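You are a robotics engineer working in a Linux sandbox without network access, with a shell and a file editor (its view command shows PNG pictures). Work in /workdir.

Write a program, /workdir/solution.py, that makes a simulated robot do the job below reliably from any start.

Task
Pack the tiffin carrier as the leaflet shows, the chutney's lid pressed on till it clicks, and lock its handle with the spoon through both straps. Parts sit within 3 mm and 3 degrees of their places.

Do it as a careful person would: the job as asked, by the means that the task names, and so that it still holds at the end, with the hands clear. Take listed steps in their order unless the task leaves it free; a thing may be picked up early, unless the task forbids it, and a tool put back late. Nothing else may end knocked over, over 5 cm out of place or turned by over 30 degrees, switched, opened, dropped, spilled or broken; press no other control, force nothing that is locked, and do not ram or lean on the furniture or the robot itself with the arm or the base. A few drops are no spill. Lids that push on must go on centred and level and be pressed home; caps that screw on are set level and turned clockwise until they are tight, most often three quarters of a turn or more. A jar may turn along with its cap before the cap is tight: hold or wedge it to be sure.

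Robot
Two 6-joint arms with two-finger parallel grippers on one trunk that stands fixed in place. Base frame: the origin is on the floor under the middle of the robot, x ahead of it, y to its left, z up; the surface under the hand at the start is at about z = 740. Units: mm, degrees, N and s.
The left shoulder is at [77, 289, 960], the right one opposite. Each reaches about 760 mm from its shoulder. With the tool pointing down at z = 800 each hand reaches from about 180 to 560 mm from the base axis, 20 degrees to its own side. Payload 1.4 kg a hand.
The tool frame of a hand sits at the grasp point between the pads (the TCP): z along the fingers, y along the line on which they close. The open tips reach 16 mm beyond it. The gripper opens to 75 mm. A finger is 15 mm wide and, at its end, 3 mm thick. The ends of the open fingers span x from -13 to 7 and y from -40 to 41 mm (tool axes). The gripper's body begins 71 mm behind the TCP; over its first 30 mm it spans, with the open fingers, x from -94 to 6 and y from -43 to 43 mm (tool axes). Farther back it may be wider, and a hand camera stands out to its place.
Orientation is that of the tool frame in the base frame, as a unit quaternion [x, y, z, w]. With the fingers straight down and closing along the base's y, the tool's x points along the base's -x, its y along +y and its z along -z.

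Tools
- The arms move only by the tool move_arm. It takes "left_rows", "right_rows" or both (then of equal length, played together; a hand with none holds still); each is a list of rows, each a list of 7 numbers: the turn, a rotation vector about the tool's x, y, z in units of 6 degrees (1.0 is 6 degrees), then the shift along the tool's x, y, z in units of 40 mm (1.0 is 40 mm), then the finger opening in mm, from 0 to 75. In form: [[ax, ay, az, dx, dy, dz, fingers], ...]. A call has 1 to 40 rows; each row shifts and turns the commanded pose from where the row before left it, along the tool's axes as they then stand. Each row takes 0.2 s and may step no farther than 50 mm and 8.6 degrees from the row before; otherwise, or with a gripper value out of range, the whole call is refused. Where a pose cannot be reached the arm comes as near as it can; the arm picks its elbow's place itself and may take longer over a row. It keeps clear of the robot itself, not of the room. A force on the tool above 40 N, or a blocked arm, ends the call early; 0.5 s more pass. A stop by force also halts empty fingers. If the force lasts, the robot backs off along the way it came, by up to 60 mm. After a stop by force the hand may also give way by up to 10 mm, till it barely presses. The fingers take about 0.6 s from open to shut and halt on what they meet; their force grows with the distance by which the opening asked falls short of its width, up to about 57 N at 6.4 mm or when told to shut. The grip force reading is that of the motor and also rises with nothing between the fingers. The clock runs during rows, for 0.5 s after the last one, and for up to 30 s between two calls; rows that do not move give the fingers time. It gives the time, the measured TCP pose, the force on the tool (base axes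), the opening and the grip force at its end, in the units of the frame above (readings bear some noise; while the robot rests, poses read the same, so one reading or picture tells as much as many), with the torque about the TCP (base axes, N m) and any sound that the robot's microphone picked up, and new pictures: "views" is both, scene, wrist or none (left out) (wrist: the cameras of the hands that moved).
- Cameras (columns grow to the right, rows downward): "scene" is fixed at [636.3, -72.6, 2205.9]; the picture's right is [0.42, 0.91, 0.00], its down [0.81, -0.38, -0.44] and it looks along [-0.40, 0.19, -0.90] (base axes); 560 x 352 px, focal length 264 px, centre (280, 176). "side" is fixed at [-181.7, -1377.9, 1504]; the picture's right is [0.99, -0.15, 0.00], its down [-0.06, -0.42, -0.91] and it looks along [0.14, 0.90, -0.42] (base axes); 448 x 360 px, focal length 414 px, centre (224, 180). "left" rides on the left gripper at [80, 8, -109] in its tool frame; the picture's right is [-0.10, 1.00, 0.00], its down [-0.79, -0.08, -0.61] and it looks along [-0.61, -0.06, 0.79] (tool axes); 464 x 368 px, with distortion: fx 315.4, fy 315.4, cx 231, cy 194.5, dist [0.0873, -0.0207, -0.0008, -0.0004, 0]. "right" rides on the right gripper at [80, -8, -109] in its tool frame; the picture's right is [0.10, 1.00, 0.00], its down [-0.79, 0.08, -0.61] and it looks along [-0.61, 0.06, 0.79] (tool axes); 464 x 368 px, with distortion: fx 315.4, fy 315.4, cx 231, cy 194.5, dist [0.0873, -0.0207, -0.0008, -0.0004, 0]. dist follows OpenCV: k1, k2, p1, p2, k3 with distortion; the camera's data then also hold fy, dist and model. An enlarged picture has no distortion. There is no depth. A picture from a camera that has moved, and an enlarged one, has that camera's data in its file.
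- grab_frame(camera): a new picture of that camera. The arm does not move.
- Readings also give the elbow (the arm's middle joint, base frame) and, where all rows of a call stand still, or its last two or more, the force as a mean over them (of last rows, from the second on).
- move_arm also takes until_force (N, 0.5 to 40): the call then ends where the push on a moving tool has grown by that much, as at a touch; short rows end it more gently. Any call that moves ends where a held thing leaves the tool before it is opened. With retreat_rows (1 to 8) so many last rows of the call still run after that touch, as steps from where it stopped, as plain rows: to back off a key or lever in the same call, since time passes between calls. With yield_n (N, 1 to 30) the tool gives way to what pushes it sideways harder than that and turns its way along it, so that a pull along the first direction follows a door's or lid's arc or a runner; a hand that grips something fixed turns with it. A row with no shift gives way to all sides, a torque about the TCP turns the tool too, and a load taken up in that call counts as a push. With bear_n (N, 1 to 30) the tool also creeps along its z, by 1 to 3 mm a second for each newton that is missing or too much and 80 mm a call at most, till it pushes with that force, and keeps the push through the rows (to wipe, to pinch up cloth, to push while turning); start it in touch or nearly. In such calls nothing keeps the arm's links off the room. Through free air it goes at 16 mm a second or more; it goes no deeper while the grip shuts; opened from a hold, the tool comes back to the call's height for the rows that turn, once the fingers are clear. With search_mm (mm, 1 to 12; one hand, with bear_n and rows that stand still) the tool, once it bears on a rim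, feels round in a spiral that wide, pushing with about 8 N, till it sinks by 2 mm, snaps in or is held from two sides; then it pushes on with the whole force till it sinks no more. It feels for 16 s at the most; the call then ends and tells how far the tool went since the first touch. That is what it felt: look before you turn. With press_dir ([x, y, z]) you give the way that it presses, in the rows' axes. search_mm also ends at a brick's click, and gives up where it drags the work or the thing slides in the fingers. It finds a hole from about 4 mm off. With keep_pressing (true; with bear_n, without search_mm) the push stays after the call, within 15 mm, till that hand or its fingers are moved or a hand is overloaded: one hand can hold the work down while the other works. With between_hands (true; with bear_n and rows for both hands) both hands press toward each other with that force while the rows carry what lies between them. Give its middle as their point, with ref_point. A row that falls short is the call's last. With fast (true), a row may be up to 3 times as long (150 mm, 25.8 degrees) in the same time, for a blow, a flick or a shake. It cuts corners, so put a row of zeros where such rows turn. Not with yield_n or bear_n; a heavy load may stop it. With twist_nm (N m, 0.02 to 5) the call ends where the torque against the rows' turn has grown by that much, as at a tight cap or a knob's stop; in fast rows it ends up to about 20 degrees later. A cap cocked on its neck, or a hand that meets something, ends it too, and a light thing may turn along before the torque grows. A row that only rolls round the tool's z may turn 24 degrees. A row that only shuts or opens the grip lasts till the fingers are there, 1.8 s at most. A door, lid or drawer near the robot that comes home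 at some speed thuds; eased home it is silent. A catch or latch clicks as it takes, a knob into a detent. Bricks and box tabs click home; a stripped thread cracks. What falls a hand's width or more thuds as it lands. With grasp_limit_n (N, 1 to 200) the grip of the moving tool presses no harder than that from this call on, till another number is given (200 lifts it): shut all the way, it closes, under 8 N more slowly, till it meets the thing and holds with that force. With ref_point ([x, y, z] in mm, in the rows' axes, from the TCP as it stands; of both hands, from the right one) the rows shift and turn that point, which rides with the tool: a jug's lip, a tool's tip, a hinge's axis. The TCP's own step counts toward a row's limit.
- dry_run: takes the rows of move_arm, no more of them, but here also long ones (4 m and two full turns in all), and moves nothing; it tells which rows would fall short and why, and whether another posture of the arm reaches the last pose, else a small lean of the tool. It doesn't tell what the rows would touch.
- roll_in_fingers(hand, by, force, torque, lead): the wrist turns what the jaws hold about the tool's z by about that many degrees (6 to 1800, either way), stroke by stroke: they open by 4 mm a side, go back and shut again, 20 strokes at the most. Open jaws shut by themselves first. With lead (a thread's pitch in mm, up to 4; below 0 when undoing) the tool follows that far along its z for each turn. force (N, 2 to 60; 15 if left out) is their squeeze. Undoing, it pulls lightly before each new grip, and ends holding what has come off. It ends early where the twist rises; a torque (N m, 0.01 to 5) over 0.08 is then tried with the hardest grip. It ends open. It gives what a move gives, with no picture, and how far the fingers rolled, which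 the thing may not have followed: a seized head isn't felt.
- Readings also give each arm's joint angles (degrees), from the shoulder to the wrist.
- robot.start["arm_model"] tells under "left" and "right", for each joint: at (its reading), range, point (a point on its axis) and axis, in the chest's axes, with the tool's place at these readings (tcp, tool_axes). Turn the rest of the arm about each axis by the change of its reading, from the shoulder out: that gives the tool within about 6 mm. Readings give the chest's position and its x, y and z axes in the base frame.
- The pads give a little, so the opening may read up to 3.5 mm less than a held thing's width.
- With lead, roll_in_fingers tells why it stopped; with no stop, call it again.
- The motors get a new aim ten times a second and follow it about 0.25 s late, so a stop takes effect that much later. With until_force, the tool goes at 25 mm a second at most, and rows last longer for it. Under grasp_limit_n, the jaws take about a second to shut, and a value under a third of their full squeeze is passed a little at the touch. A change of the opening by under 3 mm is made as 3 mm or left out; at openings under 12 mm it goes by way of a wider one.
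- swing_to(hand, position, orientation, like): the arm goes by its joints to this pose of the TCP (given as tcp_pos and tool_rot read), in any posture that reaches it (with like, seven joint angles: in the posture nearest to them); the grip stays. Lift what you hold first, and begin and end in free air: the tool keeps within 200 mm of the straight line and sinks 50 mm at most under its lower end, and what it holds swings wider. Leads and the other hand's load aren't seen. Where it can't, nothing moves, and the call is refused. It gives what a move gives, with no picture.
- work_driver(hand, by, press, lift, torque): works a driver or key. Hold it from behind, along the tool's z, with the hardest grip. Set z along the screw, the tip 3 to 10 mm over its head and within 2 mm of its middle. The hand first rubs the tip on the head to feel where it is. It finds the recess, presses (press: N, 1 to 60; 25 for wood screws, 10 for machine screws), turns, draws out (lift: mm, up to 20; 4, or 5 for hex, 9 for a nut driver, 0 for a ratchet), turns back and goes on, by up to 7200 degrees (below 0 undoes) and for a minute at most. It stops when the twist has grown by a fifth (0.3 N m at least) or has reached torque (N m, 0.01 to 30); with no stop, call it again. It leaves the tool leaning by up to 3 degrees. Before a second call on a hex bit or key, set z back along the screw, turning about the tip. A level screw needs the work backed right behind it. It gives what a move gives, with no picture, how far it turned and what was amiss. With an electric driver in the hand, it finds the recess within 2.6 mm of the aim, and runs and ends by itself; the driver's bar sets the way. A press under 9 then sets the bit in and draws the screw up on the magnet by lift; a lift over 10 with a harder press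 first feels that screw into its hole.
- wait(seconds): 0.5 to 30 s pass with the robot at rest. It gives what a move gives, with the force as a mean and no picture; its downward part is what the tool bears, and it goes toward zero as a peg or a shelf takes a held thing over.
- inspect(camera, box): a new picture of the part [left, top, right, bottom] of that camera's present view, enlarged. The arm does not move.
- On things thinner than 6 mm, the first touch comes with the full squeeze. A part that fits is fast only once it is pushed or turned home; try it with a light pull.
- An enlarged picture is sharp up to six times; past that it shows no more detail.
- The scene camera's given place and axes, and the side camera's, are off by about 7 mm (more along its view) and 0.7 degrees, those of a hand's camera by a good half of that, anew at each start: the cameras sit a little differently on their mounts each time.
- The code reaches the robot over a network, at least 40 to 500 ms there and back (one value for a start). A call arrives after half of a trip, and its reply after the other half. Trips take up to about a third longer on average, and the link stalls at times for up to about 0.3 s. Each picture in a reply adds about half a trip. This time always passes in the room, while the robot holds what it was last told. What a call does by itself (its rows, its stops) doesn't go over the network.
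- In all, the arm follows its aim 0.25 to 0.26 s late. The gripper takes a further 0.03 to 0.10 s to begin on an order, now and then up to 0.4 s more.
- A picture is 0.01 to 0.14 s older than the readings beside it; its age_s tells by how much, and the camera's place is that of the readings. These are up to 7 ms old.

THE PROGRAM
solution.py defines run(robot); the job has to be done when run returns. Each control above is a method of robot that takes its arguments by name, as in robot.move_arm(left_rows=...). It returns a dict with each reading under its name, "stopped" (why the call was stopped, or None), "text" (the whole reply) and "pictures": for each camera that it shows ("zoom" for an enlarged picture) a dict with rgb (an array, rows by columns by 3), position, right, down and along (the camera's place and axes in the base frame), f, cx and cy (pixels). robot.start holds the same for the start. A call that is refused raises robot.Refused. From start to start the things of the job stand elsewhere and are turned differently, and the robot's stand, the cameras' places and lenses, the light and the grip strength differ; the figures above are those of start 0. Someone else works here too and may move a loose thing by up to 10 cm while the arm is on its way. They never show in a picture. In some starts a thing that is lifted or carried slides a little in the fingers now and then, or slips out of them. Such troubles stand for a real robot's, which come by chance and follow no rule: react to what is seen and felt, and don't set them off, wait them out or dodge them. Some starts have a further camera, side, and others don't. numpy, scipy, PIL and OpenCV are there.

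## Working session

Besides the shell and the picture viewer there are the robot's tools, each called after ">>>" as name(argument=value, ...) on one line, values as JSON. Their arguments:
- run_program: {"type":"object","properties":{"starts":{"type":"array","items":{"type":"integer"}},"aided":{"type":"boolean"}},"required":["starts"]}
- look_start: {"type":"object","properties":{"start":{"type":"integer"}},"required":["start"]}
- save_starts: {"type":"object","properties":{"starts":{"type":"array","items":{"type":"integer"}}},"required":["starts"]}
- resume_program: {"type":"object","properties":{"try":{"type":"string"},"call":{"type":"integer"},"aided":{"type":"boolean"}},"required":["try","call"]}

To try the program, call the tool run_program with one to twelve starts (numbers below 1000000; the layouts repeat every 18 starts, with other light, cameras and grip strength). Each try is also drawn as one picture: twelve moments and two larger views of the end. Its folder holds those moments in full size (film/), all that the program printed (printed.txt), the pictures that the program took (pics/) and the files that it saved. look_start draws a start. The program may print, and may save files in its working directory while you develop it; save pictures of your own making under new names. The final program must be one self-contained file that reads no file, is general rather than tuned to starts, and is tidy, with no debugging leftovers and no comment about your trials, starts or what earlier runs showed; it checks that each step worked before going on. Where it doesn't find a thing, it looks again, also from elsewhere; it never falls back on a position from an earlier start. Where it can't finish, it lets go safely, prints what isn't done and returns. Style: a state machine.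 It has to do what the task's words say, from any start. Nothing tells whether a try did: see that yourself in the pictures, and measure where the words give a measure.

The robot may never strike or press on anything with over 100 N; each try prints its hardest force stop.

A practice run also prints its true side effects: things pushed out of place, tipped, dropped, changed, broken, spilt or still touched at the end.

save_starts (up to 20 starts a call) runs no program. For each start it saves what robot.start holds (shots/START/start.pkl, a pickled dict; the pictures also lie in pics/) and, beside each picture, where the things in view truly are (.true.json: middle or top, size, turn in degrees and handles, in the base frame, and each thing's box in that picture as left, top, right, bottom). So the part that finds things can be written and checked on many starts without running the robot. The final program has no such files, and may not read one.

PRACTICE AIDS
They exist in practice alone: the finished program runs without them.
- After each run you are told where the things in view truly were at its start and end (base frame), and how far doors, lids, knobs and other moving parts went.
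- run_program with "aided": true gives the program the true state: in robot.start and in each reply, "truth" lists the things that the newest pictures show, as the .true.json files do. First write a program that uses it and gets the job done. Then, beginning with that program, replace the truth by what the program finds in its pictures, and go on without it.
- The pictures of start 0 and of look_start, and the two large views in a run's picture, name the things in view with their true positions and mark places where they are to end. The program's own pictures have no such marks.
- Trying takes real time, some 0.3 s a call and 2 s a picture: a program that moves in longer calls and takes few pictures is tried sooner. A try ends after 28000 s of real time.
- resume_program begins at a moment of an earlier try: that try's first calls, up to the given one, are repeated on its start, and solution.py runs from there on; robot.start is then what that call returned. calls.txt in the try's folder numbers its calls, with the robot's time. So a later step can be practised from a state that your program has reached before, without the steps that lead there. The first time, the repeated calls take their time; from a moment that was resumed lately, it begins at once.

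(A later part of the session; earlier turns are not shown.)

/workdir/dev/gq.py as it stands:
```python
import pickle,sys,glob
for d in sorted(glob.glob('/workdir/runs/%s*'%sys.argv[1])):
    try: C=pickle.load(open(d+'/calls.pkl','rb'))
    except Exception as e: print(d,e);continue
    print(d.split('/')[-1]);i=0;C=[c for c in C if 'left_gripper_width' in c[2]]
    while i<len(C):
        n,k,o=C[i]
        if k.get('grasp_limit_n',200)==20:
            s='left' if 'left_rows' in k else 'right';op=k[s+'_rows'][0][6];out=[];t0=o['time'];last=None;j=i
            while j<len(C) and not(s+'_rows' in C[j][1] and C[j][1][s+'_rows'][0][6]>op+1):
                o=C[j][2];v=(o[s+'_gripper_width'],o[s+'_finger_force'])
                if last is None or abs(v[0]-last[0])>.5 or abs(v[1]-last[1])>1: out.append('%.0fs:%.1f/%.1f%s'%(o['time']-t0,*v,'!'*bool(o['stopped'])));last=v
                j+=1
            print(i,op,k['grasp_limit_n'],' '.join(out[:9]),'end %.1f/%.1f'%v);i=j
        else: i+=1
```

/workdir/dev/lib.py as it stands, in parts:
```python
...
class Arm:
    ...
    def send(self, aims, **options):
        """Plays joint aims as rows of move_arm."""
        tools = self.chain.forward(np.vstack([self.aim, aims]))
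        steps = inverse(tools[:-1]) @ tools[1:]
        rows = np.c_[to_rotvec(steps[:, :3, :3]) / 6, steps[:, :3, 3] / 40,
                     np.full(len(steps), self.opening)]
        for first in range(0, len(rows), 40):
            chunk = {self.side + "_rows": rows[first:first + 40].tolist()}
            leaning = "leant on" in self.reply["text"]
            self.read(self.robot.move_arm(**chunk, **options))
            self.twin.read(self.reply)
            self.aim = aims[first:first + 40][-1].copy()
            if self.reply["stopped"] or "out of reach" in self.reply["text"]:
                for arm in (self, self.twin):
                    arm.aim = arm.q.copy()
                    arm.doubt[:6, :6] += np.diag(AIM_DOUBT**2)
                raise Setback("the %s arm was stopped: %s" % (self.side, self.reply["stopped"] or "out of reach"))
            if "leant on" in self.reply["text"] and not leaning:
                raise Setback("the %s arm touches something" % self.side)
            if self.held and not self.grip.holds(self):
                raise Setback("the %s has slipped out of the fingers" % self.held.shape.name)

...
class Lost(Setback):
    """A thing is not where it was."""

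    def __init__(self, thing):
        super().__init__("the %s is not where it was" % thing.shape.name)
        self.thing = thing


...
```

```bash
cd /workdir/dev; for s in 37 38 43 47 50; do python3 gq.py 046_start$s | cut -c1-150 | head -16; done
```

```text
046_start37
118 47.46 20 0s:47.0/0.1 2s:43.9/0.0 3s:40.0/0.1 5s:35.6/2.1! 8s:33.7/4.6 44s:41.6/0.0 end 41.6/0.0
159 47.46 20 0s:47.5/0.0 2s:43.6/0.1 3s:40.7/0.0 4s:36.7/1.1! 8s:34.0/3.6 51s:41.9/0.2 end 41.9/0.0
203 47.46 20 0s:47.0/0.0 2s:43.9/0.0 3s:40.0/0.0 4s:35.6/2.3! 8s:33.7/4.5 51s:42.5/0.0 end 42.5/0.1
242 47.46 20 0s:47.0/0.1 2s:43.9/0.0 3s:40.0/0.1 5s:37.1/0.4 7s:33.1/2.6! 49s:33.1/3.7 62s:42.1/0.0 end 42.1/0.1
279 37.65 20 0s:39.1/0.1 2s:33.1/3.9! end 33.1/3.4
352 52.5 20 0s:52.9/0.1 2s:49.0/0.0 3s:46.1/0.0 5s:42.5/8.8 14s:41.6/0.0! 21s:48.6/0.0 end 48.6/0.1
382 52.5 20 0s:52.6/0.1 2s:48.6/0.0 3s:45.5/0.1 5s:42.5/5.5 45s:48.4/0.1 end 48.4/0.1
434 45.1 20 0s:45.5/0.0 2s:42.1/4.0! end 42.1/3.5
454 45.1 20 0s:45.0/0.0 2s:42.8/4.8 end 42.8/5.1
482 52.5 20 0s:52.7/0.1 2s:48.8/0.0 3s:45.7/0.0 5s:43.0/6.7 29s:43.0/5.5 47s:47.9/0.1 end 47.9/0.2
519 45.1 20 0s:45.0/0.3 2s:42.5/8.2 end 42.5/8.0
538 52.5 20 0s:52.6/0.0 2s:48.6/0.0 3s:45.5/0.1 5s:42.8/5.7 7s:42.8/6.8 53s:47.9/0.1 end 47.9/0.0
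647 42.2 20 0s:41.9/0.1 2s:38.0/0.0 3s:34.9/0.1 5s:31.3/4.3 66s:37.3/0.1 end 37.3/0.0
692 42.2 20 0s:41.8/0.1 2s:38.9/0.1 4s:35.8/0.0 5s:31.1/6.6 40s:31.0/5.5 55s:31.0/6.6 59s:31.0/5.5 79s:37.1/0.0 end 37.1/0.1
046_start38
122 47.46 20 0s:47.0/0.0 2s:44.1/0.1 3s:39.9/0.1 4s:35.5/2.5! 8s:33.2/4.6! 46s:42.2/0.1 end 42.2/0.0
158 47.46 20 0s:47.0/0.1 2s:44.1/0.0 4s:39.9/0.0 5s:37.0/0.1 7s:33.6/2.7 44s:41.6/0.1 end 41.6/0.1
193 37.65 20 0s:37.6/1.1 2s:33.6/2.9 end 33.6/3.7
215 47.46 20 0s:47.7/0.0 2s:43.7/0.0 3s:40.7/0.0 5s:37.0/1.3! 8s:33.2/4.8! 63s:42.0/0.1 end 42.0/0.1
255 47.46 20 0s:47.0/0.1 2s:44.1/0.1 3s:39.9/0.1 5s:37.2/0.1 7s:33.6/2.7 9s:33.6/1.5 23s:33.6/2.6 65s:41.6/0.0 end 41.6/0.0
297 37.65 20 0s:37.6/0.8 2s:33.4/3.6! end 33.4/4.0
370 52.5 20 0s:52.5/0.0 2s:48.5/0.0 3s:45.6/0.7 5s:43.0/6.1 42s:48.1/0.0 end 48.1/0.0
408 52.5 20 0s:52.9/0.1 2s:48.9/0.1 4s:46.0/0.2 5s:42.2/8.6 40s:48.3/0.1 end 48.3/0.0
443 45.1 20 0s:45.1/0.3 2s:42.6/5.7 end 42.6/5.5
464 52.5 20 0s:52.7/0.0 2s:48.7/0.1 3s:45.8/0.0 5s:42.4/4.4 58s:48.5/0.0 end 48.5/0.0
580 42.2 20 0s:42.0/0.1 2s:38.0/0.1 4s:35.1/0.1 5s:31.5/8.8 42s:37.4/0.1 end 37.4/0.0
615 42.2 20 0s:42.0/0.1 2s:38.0/0.1 3s:35.1/0.0 5s:30.4/7.8! 30s:36.5/0.0 end 36.5/0.1
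645 33.9 20 0s:34.0/0.0 2s:31.1/8.5 7s:31.1/7.4 end 31.1/7.8
046_start43
112 47.46 20 0s:47.0/0.0 2s:44.0/0.2 3s:40.0/0.0 4s:36.2/1.9! 8s:33.6/4.6 46s:41.6/0.1 end 41.6/0.0
150 47.46 20 0s:47.6/0.1 2s:43.6/0.1 3s:40.6/0.2 5s:36.8/0.4! 8s:33.4/3.8! 46s:42.4/0.1 end 42.4/0.0
196 47.46 20 0s:47.0/0.0 2s:44.0/0.0 3s:40.0/0.0 5s:36.2/1.0! 8s:33.2/5.1! 44s:42.2/0.2 end 42.2/0.1
235 47.46 20 0s:47.0/0.1 2s:44.0/0.0 3s:40.0/0.1 4s:36.4/2.1! 7s:33.0/5.6! 36s:42.0/0.0 end 42.0/0.0
268 47.46 20 0s:47.0/0.1 2s:44.0/0.1 3s:40.0/0.1 5s:37.2/0.6 6s:32.6/3.5! 58s:41.6/0.1 end 41.6/0.1
355 52.5 20 0s:52.8/0.0 2s:48.8/0.0 3s:45.8/0.1 5s:41.8/1.0! 41s:47.8/0.0 end 47.8/0.1
398 52.5 20 0s:52.8/0.1 2s:48.8/0.2 3s:45.8/0.0 5s:42.0/0.1! end 42.0/0.0
448 52.5 20 0s:53.0/0.1 2s:50.0/0.0 3s:47.0/0.1 5s:41.6/3.8 58s:48.8/0.0 end 48.8/0.1
488 45.1 20 0s:44.8/0.1 2s:42.2/3.2 4s:42.2/1.9 7s:42.2/3.3 8s:42.2/2.0 end 42.2/2.0
508 52.5 20 0s:53.0/0.2 2s:50.0/0.1 4s:47.0/0.0 5s:42.6/11.7 17s:42.6/10.6 29s:48.6/0.0 end 48.6/0.1
537 52.5 20 0s:53.0/0.1 2s:50.0/0.2 3s:47.0/0.1 5s:43.0/8.9 22s:42.8/6.7 36s:47.8/0.0 end 47.8/0.0
644 42.2 20 0s:42.8/0.0 2s:38.2/0.1 3s:34.2/0.0 5s:30.8/8.6! 36s:36.8/0.1 end 36.8/0.0
681 42.2 20 0s:42.6/0.0 2s:39.6/0.1 3s:34.2/0.0 5s:30.4/0.1! end 30.4/0.1
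733 42.2 20 0s:42.0/0.1 2s:38.0/0.0 3s:35.0/0.1 5s:31.2/3.8 18s:31.0/2.3 31s:37.0/0.1 end 37.0/0.1
764 42.2 20 0s:41.8/0.0 2s:38.8/0.0 3s:35.8/0.1 5s:30.8/5.3 70s:36.8/0.0 end 36.8/0.1
046_start47
127 47.46 20 0s:47.2/0.1 2s:43.9/0.2 3s:40.0/0.1 5s:35.3/1.9 6s:33.1/3.9! 37s:42.1/0.1 end 42.1/0.0
164 47.46 20 0s:47.2/0.0 2s:43.9/0.1 3s:40.0/0.0 4s:36.0/1.5! 7s:33.1/4.3! 20s:33.1/5.4 33s:33.1/4.1 41s:42.5/0.1 end 42.5/0.1
200 47.46 20 0s:47.2/0.0 2s:43.9/0.1 3s:40.0/0.1 5s:35.3/1.9 6s:33.1/4.9! 64s:42.1/0.0 end 42.1/0.1
252 47.46 20 0s:47.2/0.1 2s:43.9/0.0 3s:40.0/0.1 5s:35.3/2.3 6s:33.1/4.6! 67s:42.1/0.1 end 42.1/0.1
290 47.46 20 0s:47.2/0.0 2s:43.9/0.0 3s:40.0/0.1 6s:38.2/0.0 7s:33.8/3.5 62s:41.8/0.1 end 41.8/0.0
385 52.5 20 0s:52.9/0.1 2s:49.0/0.1 3s:46.1/0.0 5s:43.2/5.8 9s:42.8/8.3 61s:48.6/0.0 end 48.6/0.0
421 52.5 20 0s:52.6/0.0 2s:48.6/0.0 3s:45.7/0.1 5s:42.5/4.8 70s:48.6/0.1 end 48.6/0.1
466 52.5 20 0s:52.6/0.0 2s:48.6/0.0 3s:45.4/0.0 5s:42.1/3.1! 70s:48.2/0.0 end 48.2/0.0
602 42.2 20 0s:42.1/0.1 2s:38.2/0.1 3s:34.9/0.0 5s:30.6/0.0! end 30.6/0.3
648 42.2 20 0s:42.1/0.0 2s:38.2/0.1 3s:34.9/0.1 5s:30.2/8.8! 35s:37.4/0.0 end 37.4/0.1
681 33.9 20 0s:33.8/0.0 2s:31.7/5.0 3s:31.7/3.9 end 31.7/4.3
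701 42.2 20 0s:42.1/0.0 2s:38.2/0.1 3s:34.9/0.1 5s:31.0/0.1 end 31.0/0.1
749 42.2 20 0s:42.1/0.0 2s:38.2/0.0 3s:34.9/0.2 5s:31.0/0.1 end 31.0/0.1
853 42.2 20 0s:42.1/0.0 2s:38.2/0.0 3s:34.9/0.0 5s:31.0/0.0 end 31.0/0.0
905 42.2 20 0s:42.5/0.1 2s:38.5/0.0 3s:34.6/0.1 5s:30.6/0.8 end 30.6/0.2
046_start50
107 47.46 20 0s:47.1/0.1 2s:44.1/0.1 3s:39.9/0.2 4s:36.1/3.0! 6s:36.1/1.7 7s:33.4/4.8! 45s:42.2/0.0 end 42.2/0.1
146 37.65 20 0s:36.5/1.3 2s:33.1/5.9! end 33.1/5.8
167 47.46 20 0s:47.9/0.1 2s:44.1/0.0 3s:39.9/0.1 4s:36.1/2.2! 7s:33.1/6.0! 59s:42.2/0.1 end 42.2/0.0
205 37.65 20 0s:36.5/1.7 2s:33.1/5.5! end 33.1/5.4
236 47.46 20 0s:47.9/0.0 2s:44.1/0.1 3s:39.9/0.1 5s:36.1/2.4! 8s:33.4/5.6! 10s:33.4/4.4 49s:42.2/0.1 end 42.2/0.1
276 47.46 20 0s:47.1/0.1 2s:44.1/0.0 3s:39.9/0.1 4s:35.7/2.2! 7s:33.1/5.5! 66s:42.2/0.1 end 42.2/0.1
364 52.5 20 0s:52.8/0.1 2s:49.0/0.0 3s:46.0/0.0 5s:42.2/0.1! end 42.2/0.1
414 52.5 20 0s:52.8/0.0 2s:49.0/0.1 3s:46.0/0.0 5s:42.2/0.8 101s:48.3/0.1 end 48.3/0.0
496 45.1 20 0s:44.8/0.1 2s:42.2/0.2 end 42.2/0.2
```

```bash
cd /workdir; for d in runs/046*; do echo $d; grep '!!' $d/trace.txt | grep -v 'move_arm stopped\|snap' | sed 's/!! //; s/Setback: the //; s/ t[0-9].*//; s/has slipped out of the fingers/SLIP/; s/is not where it was/LOST/; s/; the comm.*//' | cut -c1-70 | uniq | head -14 | tr '\n' '|'; echo; done
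```

```text
runs/046_start37
363 OFF [0.9 1.4 -0.3]|465 right arm was stopped: stopped in row 7 (right hand): the held thi|531 OFF [0.5 -1.5 -0.3]|540 idli has moved|568 OFF [0.8 -3.4 -0.3]|645 OFF [2.1 -0.8 -0.9]|975 OFF [2.7 -0.5 0.]|1080 right arm was stopped: stopped in row 8 (right hand): the held th|1187 The carrier is packed and locked.|
runs/046_start38
259 OFF [-0.3 2 0.1]|379 OFF [0.3 -1.6 -1.]|555 OFF [-1.9 -0.3 -0.3]|804 OFF [-1.6 0.5 -0.3]|1069 The carrier is packed and locked.|
runs/046_start41
570 OFF [5 -1.2 0.7]|707 OFF [-1.8 0.6 -1.1]|845 laddu LOST|1176 The carrier is packed and locked.|
runs/046_start43
515 idli LOST|627 OFF [2.6 1.2 -0.6]|787 chutney cup has slid in the fingers|879 laddu LOST|1100 OFF [0.8 2.4 -0.6]|1162 lid is held up|1334 The carrier is packed and locked.|
runs/046_start45
271 OFF [0.7 -3 0.8]|329 paddu has slid in the fingers|351 paddu LOST|413 OFF [2.2 5.4 0.3]|581 OFF [-2 -0.1 0.5]|634 idli LOST|704 idli LOST|720 idli has moved|825 idli LOST|887 idli has moved|890 idli LOST|964 idli LOST|
runs/046_start46
145 tin is held up|155 tin has slid in the fingers|560 idli LOST|647 idli SLIP|650 idli SLIP|655 idli SLIP|657 idli SLIP|659 idli SLIP|662 idli SLIP|
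runs/046_start47
173 paddu LOST|766 laddu LOST|869 OFF [-1.1 1.4 -0.5]|907 laddu LOST|986 laddu LOST|1057 laddu has moved|1128 laddu LOST|1154 laddu LOST|1239 laddu SLIP|1242 laddu SLIP|
runs/046_start48
649 idli LOST|719 idli LOST|904 OFF [-3 4.4 -1.4]|931 OFF [-1.4 -1.2 -1.]|1158 laddu LOST|1234 laddu LOST|1329 laddu SLIP|1334 laddu SLIP|1336 laddu SLIP|1339 laddu SLIP|1344 laddu SLIP|
runs/046_start49
248 OFF [-2.7 2 -0.3]|280 paddu LOST|478 OFF [-0.2 -4.1 2.]|599 idli LOST|698 idli SLIP|740 idli LOST|877 idli LOST|960 idli LOST|1076 OFF [-1.7 -1.9 -1.8]|1089 idli LOST|1183 OFF [2.3 -0.9 -2.8]|1196 idli LOST|1363 idli LOST|
runs/046_start50
203 OFF [-1.7 -1.4 -0.4]|275 OFF [1.4 1.1 -0.3]|428 tin has slid in the fingers|480 idli LOST|564 idli SLIP|572 idli SLIP|575 idli SLIP|590 idli SLIP|594 idli SLIP|598 move_arm None ['heard: thud']|678 idli LOST|696 idli LOST|
runs/046_start51
550 tin LOST|791 OFF [-0.1 0.8 -1.]|812 OFF [1 -0.1 -0.7]|991 The carrier is packed and locked.|
runs/046_start52
353 paddu has moved|433 tin is held up|562 idli LOST|645 idli LOST|733 idli SLIP|893 OFF [-0.9 -1.7 -0.2]|914 idli LOST|1016 OFF [-3.8 -0.5 0.7]|1051 OFF [-2.2 1.5 -0.8]|1166 idli LOST|1191 idli LOST|1260 idli has moved|
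```

```bash
cd /workdir && wc -l src/*.py && cat src/i_plan.py
```

```text
   123 src/a_geometry.py
   131 src/b_shapes.py
    83 src/bb_parts.py
   310 src/c_arm.py
    87 src/d_view.py
   109 src/e_fit.py
   137 src/f_calibrate.py
   166 src/g_find.py
   274 src/h_room.py
   253 src/i_plan.py
   100 src/j_hands.py
   525 src/k_packer.py
  2298 total
# ----------------------------------------------------------------------------------------------
# Planning how a thing is taken up and put down
# ----------------------------------------------------------------------------------------------

class Grip:
    """The ways in which a shape can be held: the hand's poses on it, each with a cost.

    The point of the thing lies between the pads at one of some spots, the deeper the better: x and z in the
    hand's axes. The openings are those on the way in, while holding and on the way out. slack is how far
    the thing may lie off its pose in the hand's axes. The fingers stay above the floor."""

    def __init__(self, point, spots, width, openings, slack, force=200, headings=(0,), rolls=(0,), roll_cost=1.0, floor=0.5):
        self.approach, self.hold, self.release = openings
        self.width, self.force, self.slack = width, force, slack
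        *angles, rank = grid(headings, np.arange(-25, 46, 5), rolls, range(len(spots))).T
        x, z = np.transpose(spots)[:, rank.astype(int)]
        grasps = pose(hand_rotation(*angles), point) @ pose(at=-np.c_[x, 0 * x, z])
        costs = ((angles[1] - 10) / 45) ** 2 + roll_cost * (angles[2] / 20) ** 2 + 0.6 * (z - z.min())
        free = transform(grasps, finger_corners(self.approach).reshape(-1, 3))[..., 2].min(1) > floor
        self.grasps, self.costs, self.depths = grasps[free], costs[free], z.max() - z[free]

    def close(self, arm):
        arm.fingers(self.hold, self.force)

    def holds(self, arm):
        return self.hold + 0.8 < arm.width < self.width + 2.5


class SoftGrip(Grip):
    """Food is squeezed by a set amount and in short steps, since the fingers pass both a low force limit
    and the end of a long step. It is held as deep as the floor lets it, so that it may slide a little."""

    def __init__(self, shape, deepest, openings, rolls, roll_cost):
        spots = [((z - 16) / 3.3, z) for z in np.linspace(deepest, 11, 9)]
        super().__init__(shape.middle, spots, 2 * shape.radius, openings, AS_BALL, 20, (0,), rolls, roll_cost, floor=-0.4)
        kept = np.unique(self.grasps[:, :3, :3], axis=0, return_index=True)[1]
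        self.grasps, self.costs, self.depths = self.grasps[kept], self.costs[kept], self.depths[kept]

    def close(self, arm):
        for opening in np.linspace(arm.opening, self.hold, int((arm.opening - self.hold) / 3.05) + 1)[1:]:
            arm.fingers(opening, self.force)

    def holds(self, arm):
        return arm.reply[arm.side + "_finger_force"] > 0.6 and arm.width < self.width


BY_WALL, ACROSS, AS_BALL = (1.2, 0.3, 1.2, 0.5, 1, 0), (1, 0.2, 1, 0.5, 1.5, 0), (1.2, 0, 1.2, 0, 0, 0)
GRIPS = {
    TIN: Grip((0, 58.6, 39), [(-3.6, 7)], 2.8, (24, 0, 13), BY_WALL, headings=(0, 180)),
    LID: Grip((0, 58.6, 13.5), [(-1.6, 12)], 2.8, (24, 0, 13), BY_WALL, headings=(0, 180)),
    PADDU: SoftGrip(PADDU, 6.5, (51, 33.3, 42), np.arange(-15, 16, 5), roll_cost=1),
    IDLI: SoftGrip(IDLI, 7.5, (56, 42, 48.2), np.arange(-8, 9, 4), roll_cost=6),
    LADDU: SoftGrip(LADDU, 7, (46, 30.8, 37), np.arange(-10, 11, 5), roll_cost=16),
    CUP: Grip((0, 0, 20), [(-3.2, 8)], 44, (58, 34, 51), ACROSS, force=15),
    CAP: Grip((0, 0, 8), [(-1.4, 12.5)], 48, (62, 38, 55), ACROSS, force=12),
    HANDLE: Grip((0, 0, 38), [(-4, 6)], 18, (40, 8, 32), (1, 0.3, 1, 1.5, 1, 0.4), rolls=np.arange(-60, 61, 10), roll_cost=0.15),
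    SPOON: Grip((100.5, 0, 2), [(-2.5, 9), (-2, 11)], 28, (44, 18, 38), (1, 0.3, 1, 2, 2, 2),
                headings=(0, 180), rolls=(-4, 0, 4), roll_cost=25, floor=-12),
}
# A spoon that lies too far off to be taken by its bowl is first brought nearer by its shaft.
RELAY_GRIPS = {**GRIPS, SPOON: Grip((28, 0, 1.5), [(-2, 12)], 8, (20, 0, 18), (1, 0.3, 1, 6, 2, 1), force=15,
                                    headings=(0, 180), rolls=np.arange(-40, 41, 4), roll_cost=0.5, floor=-13)}
SPOON_RESTS = 3.5  # height of the shaft of a spoon that lies on the table
SPOON_FALLS = 5.5  # how much higher it is let go
NO_WAY = -99.0
MOST_BRUSH = 1.8   # how far a finger may push a loose thing aside, where there is no better way


class Move(NamedTuple):
    """A thing's way to a place. The hand's poses lead from free air to the thing and to the place."""
    arm: Arm
    thing: Thing
    grip: Grip
    opening: float
    grasp: np.ndarray
    to_thing: list
    to_place: list
    merit: float


def turned(shape, at, step):
    """The poses in which a shape would look the same."""
    yaws = np.arange(0, 360, step if shape in ROUND else 360 if shape is SPOON else 180)
    return at @ upright(np.zeros(3), yaws)


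class Planner:
    """Chooses arm, grasp and heading so that the hand is within reach and clear at both ends."""

    def __init__(self, room):
        self.room, self.failed = room, []

    def merits(self, arm, tools, opening, back, without):
        """How good poses of the hand are, from 0 downward: clear, within reach, and not shutting the other arm in."""
        flat, merits = tools.reshape(-1, 4, 4), np.full(tools.shape[:-2], NO_WAY)
        q = arm.joints_for(np.array([flat, shift(*back) @ flat]), rounds=2)
        margins = arm.chain.margin(q).min(0)
        tips = transform(flat, finger_corners(opening)[:, 0].reshape(-1, 3))[..., 2].min(1)
        index = np.flatnonzero((margins > 0.5) & (tips > TABLE_Z - 2.5))
        if len(index):
            bulk = hand_points(opening)
            lowest = transform(flat[index], bulk[bulk[:, 2] < -30])[..., 2].min(1) - TABLE_Z
            gaps = np.min([self.room.clearance(flat[index], opening, without), lowest - 10,
                           self.room.elbow_room(arm, q[0, index], opening) - 15], axis=0)
            crowding = np.maximum(0, 230 - length((flat[index, :3, 3] + back - arm.twin.chain.points[0])[:, :2]))
            scraping = np.maximum(0, TABLE_Z - tips[index])
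            costs = 12 * np.exp(-gaps / 2.5) + 3 * np.exp(-margins[index] / 2) + crowding / 8 + 0.8 * scraping
            merits.flat[index] = np.where(gaps > -MOST_BRUSH, -costs, NO_WAY)
        for failed in self.failed:
            merits -= 4 * np.exp(-np.sum(((tools - failed) / [0.7, 0.7, 0.7, 25]) ** 2, (-2, -1)))
        return merits

    def way_out(self, arm, tool, opening, first, without, held=None):
        """Poses that lead from free air to a pose of the hand, ending with a first step backward."""
        raised = shift(*first) @ tool
        needed = min(4.5, self.room.clearance(tool[None], opening, without)[0] - 0.7)
        if self.room.clearance(pose(at=np.outer(np.linspace(0, 1, 13), first)) @ tool, opening, without).min() < needed:
            return None
        homeward = unit((arm.chain.points[0] - tool[:3, 3]) * [1, 1, 0])
        for way in (EZ, -tool[:3, 2], unit(EZ + 0.5 * homeward), unit(EZ + tool[:3, 0]), unit(EZ + 2 * homeward)):
            tools = pose(at=np.outer(np.arange(0, 180, 6), way)) @ raised
            gaps = self.room.clearance(tools, opening, without, held, 20)
            q = arm.joints_for(tools)
            passable = (gaps > needed) & (arm.chain.margin(q) > 0) & (self.room.elbow_room(arm, q, opening, held) > 12)
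            gaps = np.minimum(gaps, self.room.clearance(tools, 75, without, most=20))
            free = np.flatnonzero(np.logical_and.accumulate(passable) & (gaps > 16))
            if len(free):
                return [tools[free[0]]] * bool(free[0]) + [raised, tool]
        return None

    def way_to(self, arm, tools, costs, opening, back, without=None):
        """The merit of the best of some poses of the hand, and the way there, if any."""
        merits = self.merits(arm, tools, opening, back, without) - costs
        held = arm.held and Thing(arm.held.shape, arm.grasp)
        for i in np.argsort(-merits, axis=None)[:30]:
            way = merits.flat[i] > NO_WAY and self.way_out(arm, tools.reshape(-1, 4, 4)[i], opening, back, without, held)
            if way:
                return merits.flat[i], way
        return NO_WAY, None

    def onward(self, arm, place):
        """A way to a place for the thing in a hand, held as it is."""
        shape = arm.held.shape
        tools = self.room.letting_go(shape, place, turned(shape, place, 5) @ inverse(arm.grasp))
        return self.way_to(arm, tools, 0, arm.grip.release, self.room.way_off(shape, place))[1]

    def way_for_either(self, tools, costs, opening, back, thing):
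        """The better arm for one of some poses on a thing, and its way there."""
        options = [(*self.way_to(arm, tools, costs, opening, back, thing), arm) for arm in self.room.arms]
        _, way, arm = max(options, key=lambda option: option[0])
        return arm, way

    def pressing(self, thing):
        """An arm and a way, if any, that bring a corner of the shut fingertips onto the middle of a thing's top."""
        angles = grid(np.arange(0, 360, 10), np.arange(-20, 31, 5))
        corners = np.outer(np.sign(angles[:, 1]), 5 * EX) + FINGER[0, 0] * EZ
        tools = pose(hand_rotation(*angles.T), transform(thing.pose, thing.shape.top * EZ)) @ pose(at=-corners)
        return self.way_for_either(tools, (angles[:, 1] / 20) ** 2, 0, 30 * EZ, thing)

    def nudging(self, thing):
        """A move, if any, that takes hold of a thing in a tin; higher up than usual where there is little room."""
        grip, rises = GRIPS[thing.shape], np.array([1, 3.5])[:, None, None]
        lifts = pose(at=(rises + grip.depths[:, None])[..., None] * EZ)
        tools = lifts @ turned(thing.shape, thing.pose, 10) @ grip.grasps[:, None]
        slant = 1 - unit(transform(tools, self.room.arms[0].mount[:3, 3]) - tools[..., :3, 3])[..., 2]
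        arm, way = self.way_for_either(tools, grip.costs[:, None] + 0.6 * rises + 4 * slant, grip.release, LIFT, thing)
        return way and Move(arm, thing, grip, grip.release, inverse(thing.pose) @ way[-1], way, way, 0)

    def placings(self, arm, things, grip, place, back):
        """Merits and poses of the hand with one of the things at a place, by grasp and heading."""
        shape, gone = things[0].shape, things[0] if len(things) == 1 else None
        tools = self.room.letting_go(shape, place, turned(shape, place, 5) @ grip.grasps[:, None])
        return self.merits(arm, tools, grip.release, back, gone) - grip.costs[:, None], tools

    def takings(self, arm, thing, grip, at, wanted, opening):
        """Merits and poses of the hand on a thing that stands somewhere, for the wanted grasps."""
        tools = turned(thing.shape, at, 10) @ grip.grasps[:, None]
        merits = np.full(tools.shape[:2], NO_WAY)
        merits[wanted] = self.merits(arm, tools[wanted], opening, 60 * EZ, thing)
        return merits, tools

    def move(self, arm, thing, grip, placings, back, snug):
        """The best way for an arm to bring a thing to its place, if any. Snug fingers open no wider than they must."""
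        (placing, at_place), opening = placings, grip.release if snug else grip.approach
        taking, at_thing = self.takings(arm, thing, grip, thing.pose, placing.max(1) > NO_WAY, opening + 4 * (not snug))
        for _ in range(40):
            totals = taking.max(1) + placing.max(1)
            i = totals.argmax()
            if totals[i] <= NO_WAY:
                break
            j, k = taking[i].argmax(), placing[i].argmax()
            backward = 65 * unit(EZ - 2 * at_thing[i, j, :3, 2])
            if self.room.on_carrier(thing.pose):
                backward = self.room.way_off(thing.shape, thing.pose)
            held = Thing(thing.shape, inverse(grip.grasps[i]))
            to_thing = self.way_out(arm, at_thing[i, j], opening, backward, thing, held if snug else None)
            to_place = self.way_out(arm, at_place[i, k], grip.release, back, thing, held)
            if to_thing and to_place:
                return Move(arm, thing, grip, opening, grip.grasps[i], to_thing, to_place, totals[i] - 3 * snug)
            (placing if to_thing else taking)[i, k if to_thing else j] = NO_WAY
        return None

    def best_move(self, things, grip, placings, back):
        moves, roomy = [], max(merits.max() for merits, _ in placings.values()) - 5
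        for snug in (True,) if self.room.on_carrier(things[0].pose) else (False, True):
            moves += filter(None, [self.move(arm, thing, grip, placings[arm], back, snug) for arm in placings for thing in things])
            if any(move.merit > roomy for move in moves):
                break
        return max(moves, key=lambda move: move.merit, default=None)

    def plan(self, things, place, may_relay):
        """A move of one of the things to the place or, where that is much better, to a bare spot
        from which a hand can take it there. Also tells which of the two it is."""
        shape = things[0].shape
        grip, relay_grip, back = GRIPS[shape], RELAY_GRIPS[shape], self.room.way_off(shape, place)
        placings = {arm: self.placings(arm, things, grip, place, back) for arm in self.room.arms}
        direct = self.best_move(things, grip, placings, back)
        best, to_beat = direct, direct.merit + 2 if direct else NO_WAY
        if not may_relay or max(merits.max() for merits, _ in placings.values()) <= to_beat:
            return direct, True
        second = max(placings, key=lambda arm: placings[arm][0].max())
        onward = placings[second][0].max(1)
        for spot in self.relay_spots(things, second):
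            resting = shift(z=-SPOON_FALLS * (shape is SPOON)) @ spot
            taking = self.takings(second, things[0], grip, resting, onward > onward.max() - 2, grip.approach + 4)[0]
            rest = (taking.max(1) + onward).max()
            if rest > to_beat:
                at_spot = {arm: self.placings(arm, things, relay_grip, spot, LIFT) for arm in placings}
                move = self.best_move(things, relay_grip, at_spot, LIFT)
                if move and move.merit + rest > to_beat:
                    best, to_beat = move, move.merit + rest + 1
        return best, best is direct

    def relay_spots(self, things, second):
        """Bare spots that lie well for the arm nearest to the things and for a second arm."""
        shape, (spots, flat) = things[0].shape, self.room.bare
        first = min(self.room.arms, key=lambda arm: min(length(t.middle - arm.chain.points[0]) for t in things))
        free = np.minimum(flat + 12, gap_to(self.room.things, spots + 8 * EZ, 200))
        room = free - (shape.radius if shape in ROUND else 30)
        reaches = [length((spots - arm.chain.points[0])[:, :2]) for arm in (first, second)]
        costs = np.abs(reaches[0] - 400) ** 2 + 1.5 * np.abs(reaches[1] - 360) ** 2 - 200 * np.minimum(room, 60)
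        costs[(room < 18) | (edge_risk(spots) > 2)] = np.inf
        for _ in range(10):
            if np.isfinite(costs.min()):
                spot = spots[costs.argmin()]
                costs[length(spots - spot) < 55] = np.inf
                for yaw in [0] if shape in ROUND else range(0, 360 if shape is SPOON else 180, 30):
                    at = upright(spot + (SPOON_RESTS + SPOON_FALLS) * (shape is SPOON) * EZ, yaw)
                    footprint = transform(at, thinned(shape.skin, 60))[:, None, :2]
                    if (free - length(footprint - spots[:, :2])).max(1).min() > 16:
                        yield at
```

```bash
cd /workdir && cat src/j_hands.py
```

```text
# ----------------------------------------------------------------------------------------------
# Taking things up and putting them down, by the sight of the hand that does it
# ----------------------------------------------------------------------------------------------

class Lost(Setback):
    """A thing is not where it was."""

    def __init__(self, thing):
        super().__init__("the %s is not where it was" % thing.shape.name)
        self.thing = thing


def grazing(eye, point):
    """Whether an eye is too low over a point to tell how far away it is."""
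    return unit(eye - point)[2] < 0.56


def refit(room, thing, views, spread, axes=None, original=None, scales=(1, 3)):
    """Measures a thing's pose anew, close to where it is thought to be. False if it is hidden."""
    others, fits = [other for other in room.things + room.loads() if other not in (thing, original)], []
    for scale in scales:
        fits.append(Fit(thing.shape, thing.pose, views, scale * np.array(spread), others, axes))
        if fits[0].seen < 0.11:
            return False
        if fits[-1].support > 0.85:
            break
    fit = fits[np.argmax([fit.support * (fit.seen >= 0.11) - 0.05 * i for i, fit in enumerate(fits)])]
    if fit.support < 0.55:
        raise Lost(thing)
    eye = views[0].pose[:3, 3]
    unsure = unit(eye - thing.middle) * (len(views) == 1 and not spread[3] and grazing(eye, thing.middle))
    thing.pose = shift(*unsure * (unsure @ (thing.pose - fit.pose)[:3, 3])) @ fit.pose
    return True


def enter(room, arm, way):
    """Brings the hand through free air to the first of some poses and then along the others."""
    room.travel(arm, arm.joints_for(way[0]))
    arm.way_back = way[:1]
    for tool in way[1:]:
        arm.glide(tool)
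        arm.way_back.append(tool)


def leave(arm):
    """Takes the hand back into free air by the way it came."""
    if arm.way_back:
        arm.creep(arm.way_back.pop(), 30, 2.5, tries=1)
    while arm.way_back:
        arm.glide(arm.way_back.pop(), step=10)


def seize(room, move):
    """Closes a hand on a thing, looking at it twice on the way."""
    arm, thing, grip = move.arm, move.thing, move.grip
    *way, tool = move.to_thing
    arm.fingers(move.opening)
    enter(room, arm, way)
    planned, back = thing.pose, unit((way[-1] - tool)[:3, 3])
    for distance in (30, 0):
        refit(room, thing, [arm.look_at(thing.skin)], [2.5, 2.5, 0.7, 0, 0, 0 if thing.shape in ROUND else 1.5])
        change = thing.pose @ inverse(planned)
        if length((change @ tool - tool)[:3, 3]) > 7:
            raise Setback("the %s has moved" % thing.shape.name)
        arm.way_back[-1], goal = change @ way[-1], change @ tool
        if not arm.creep(shift(*distance * back) @ goal, 16 + distance, 1.0, tries=4):
            raise Lost(thing)
    arm.settle(goal, 1.1, tries=5)
    grip.close(arm)
    if not grip.holds(arm):
        arm.fingers(move.opening)
        raise Lost(thing)
    arm.held, arm.grip = thing, grip
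    arm.grasp = shift(*(inverse(arm.pose) @ goal)[:3, 3] * [1, 0, 1]) @ inverse(move.grasp)
    room.things.remove(thing)


def refit_load(room, arm, views, spread, scales=(1, 3)):
    """Measures how the held thing lies between the pads, along which it may slide and turn."""
    shape = arm.held.shape
    squeezed = [[middle, (radii[0], arm.width / 2 + 0.4, radii[2])] for middle, radii in shape.balls]
    thing = Thing(Shape(shape.name, balls=squeezed, soft=True) if shape.soft else shape, arm.pose @ arm.grasp)
    refit(room, thing, views, spread, arm.pose, arm.held, scales)
    arm.grasp = inverse(arm.pose) @ thing.pose


def look_in_hand(room, arm, scales):
    view = arm.look_at(transform(arm.pose @ arm.grasp, arm.held.shape.skin))
    refit_load(room, arm, [view], arm.grip.slack, scales)


def hand_for(arm, place, planned):
    """The hand's pose that puts the held thing at a place, turned as planned as far as it may be."""
    shape, as_planned = arm.held.shape, planned @ arm.grasp
    if shape.soft:
        return shift(*transform(place, shape.middle) - transform(as_planned, shape.middle)) @ planned
    alike = turned_like(place, as_planned)
    if shape not in ROUND:
        alike = place @ upright(np.zeros(3), 180.0 * (place[:3, 0] @ as_planned[:3, 0] < 0))
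    return alike @ inverse(arm.grasp)
```

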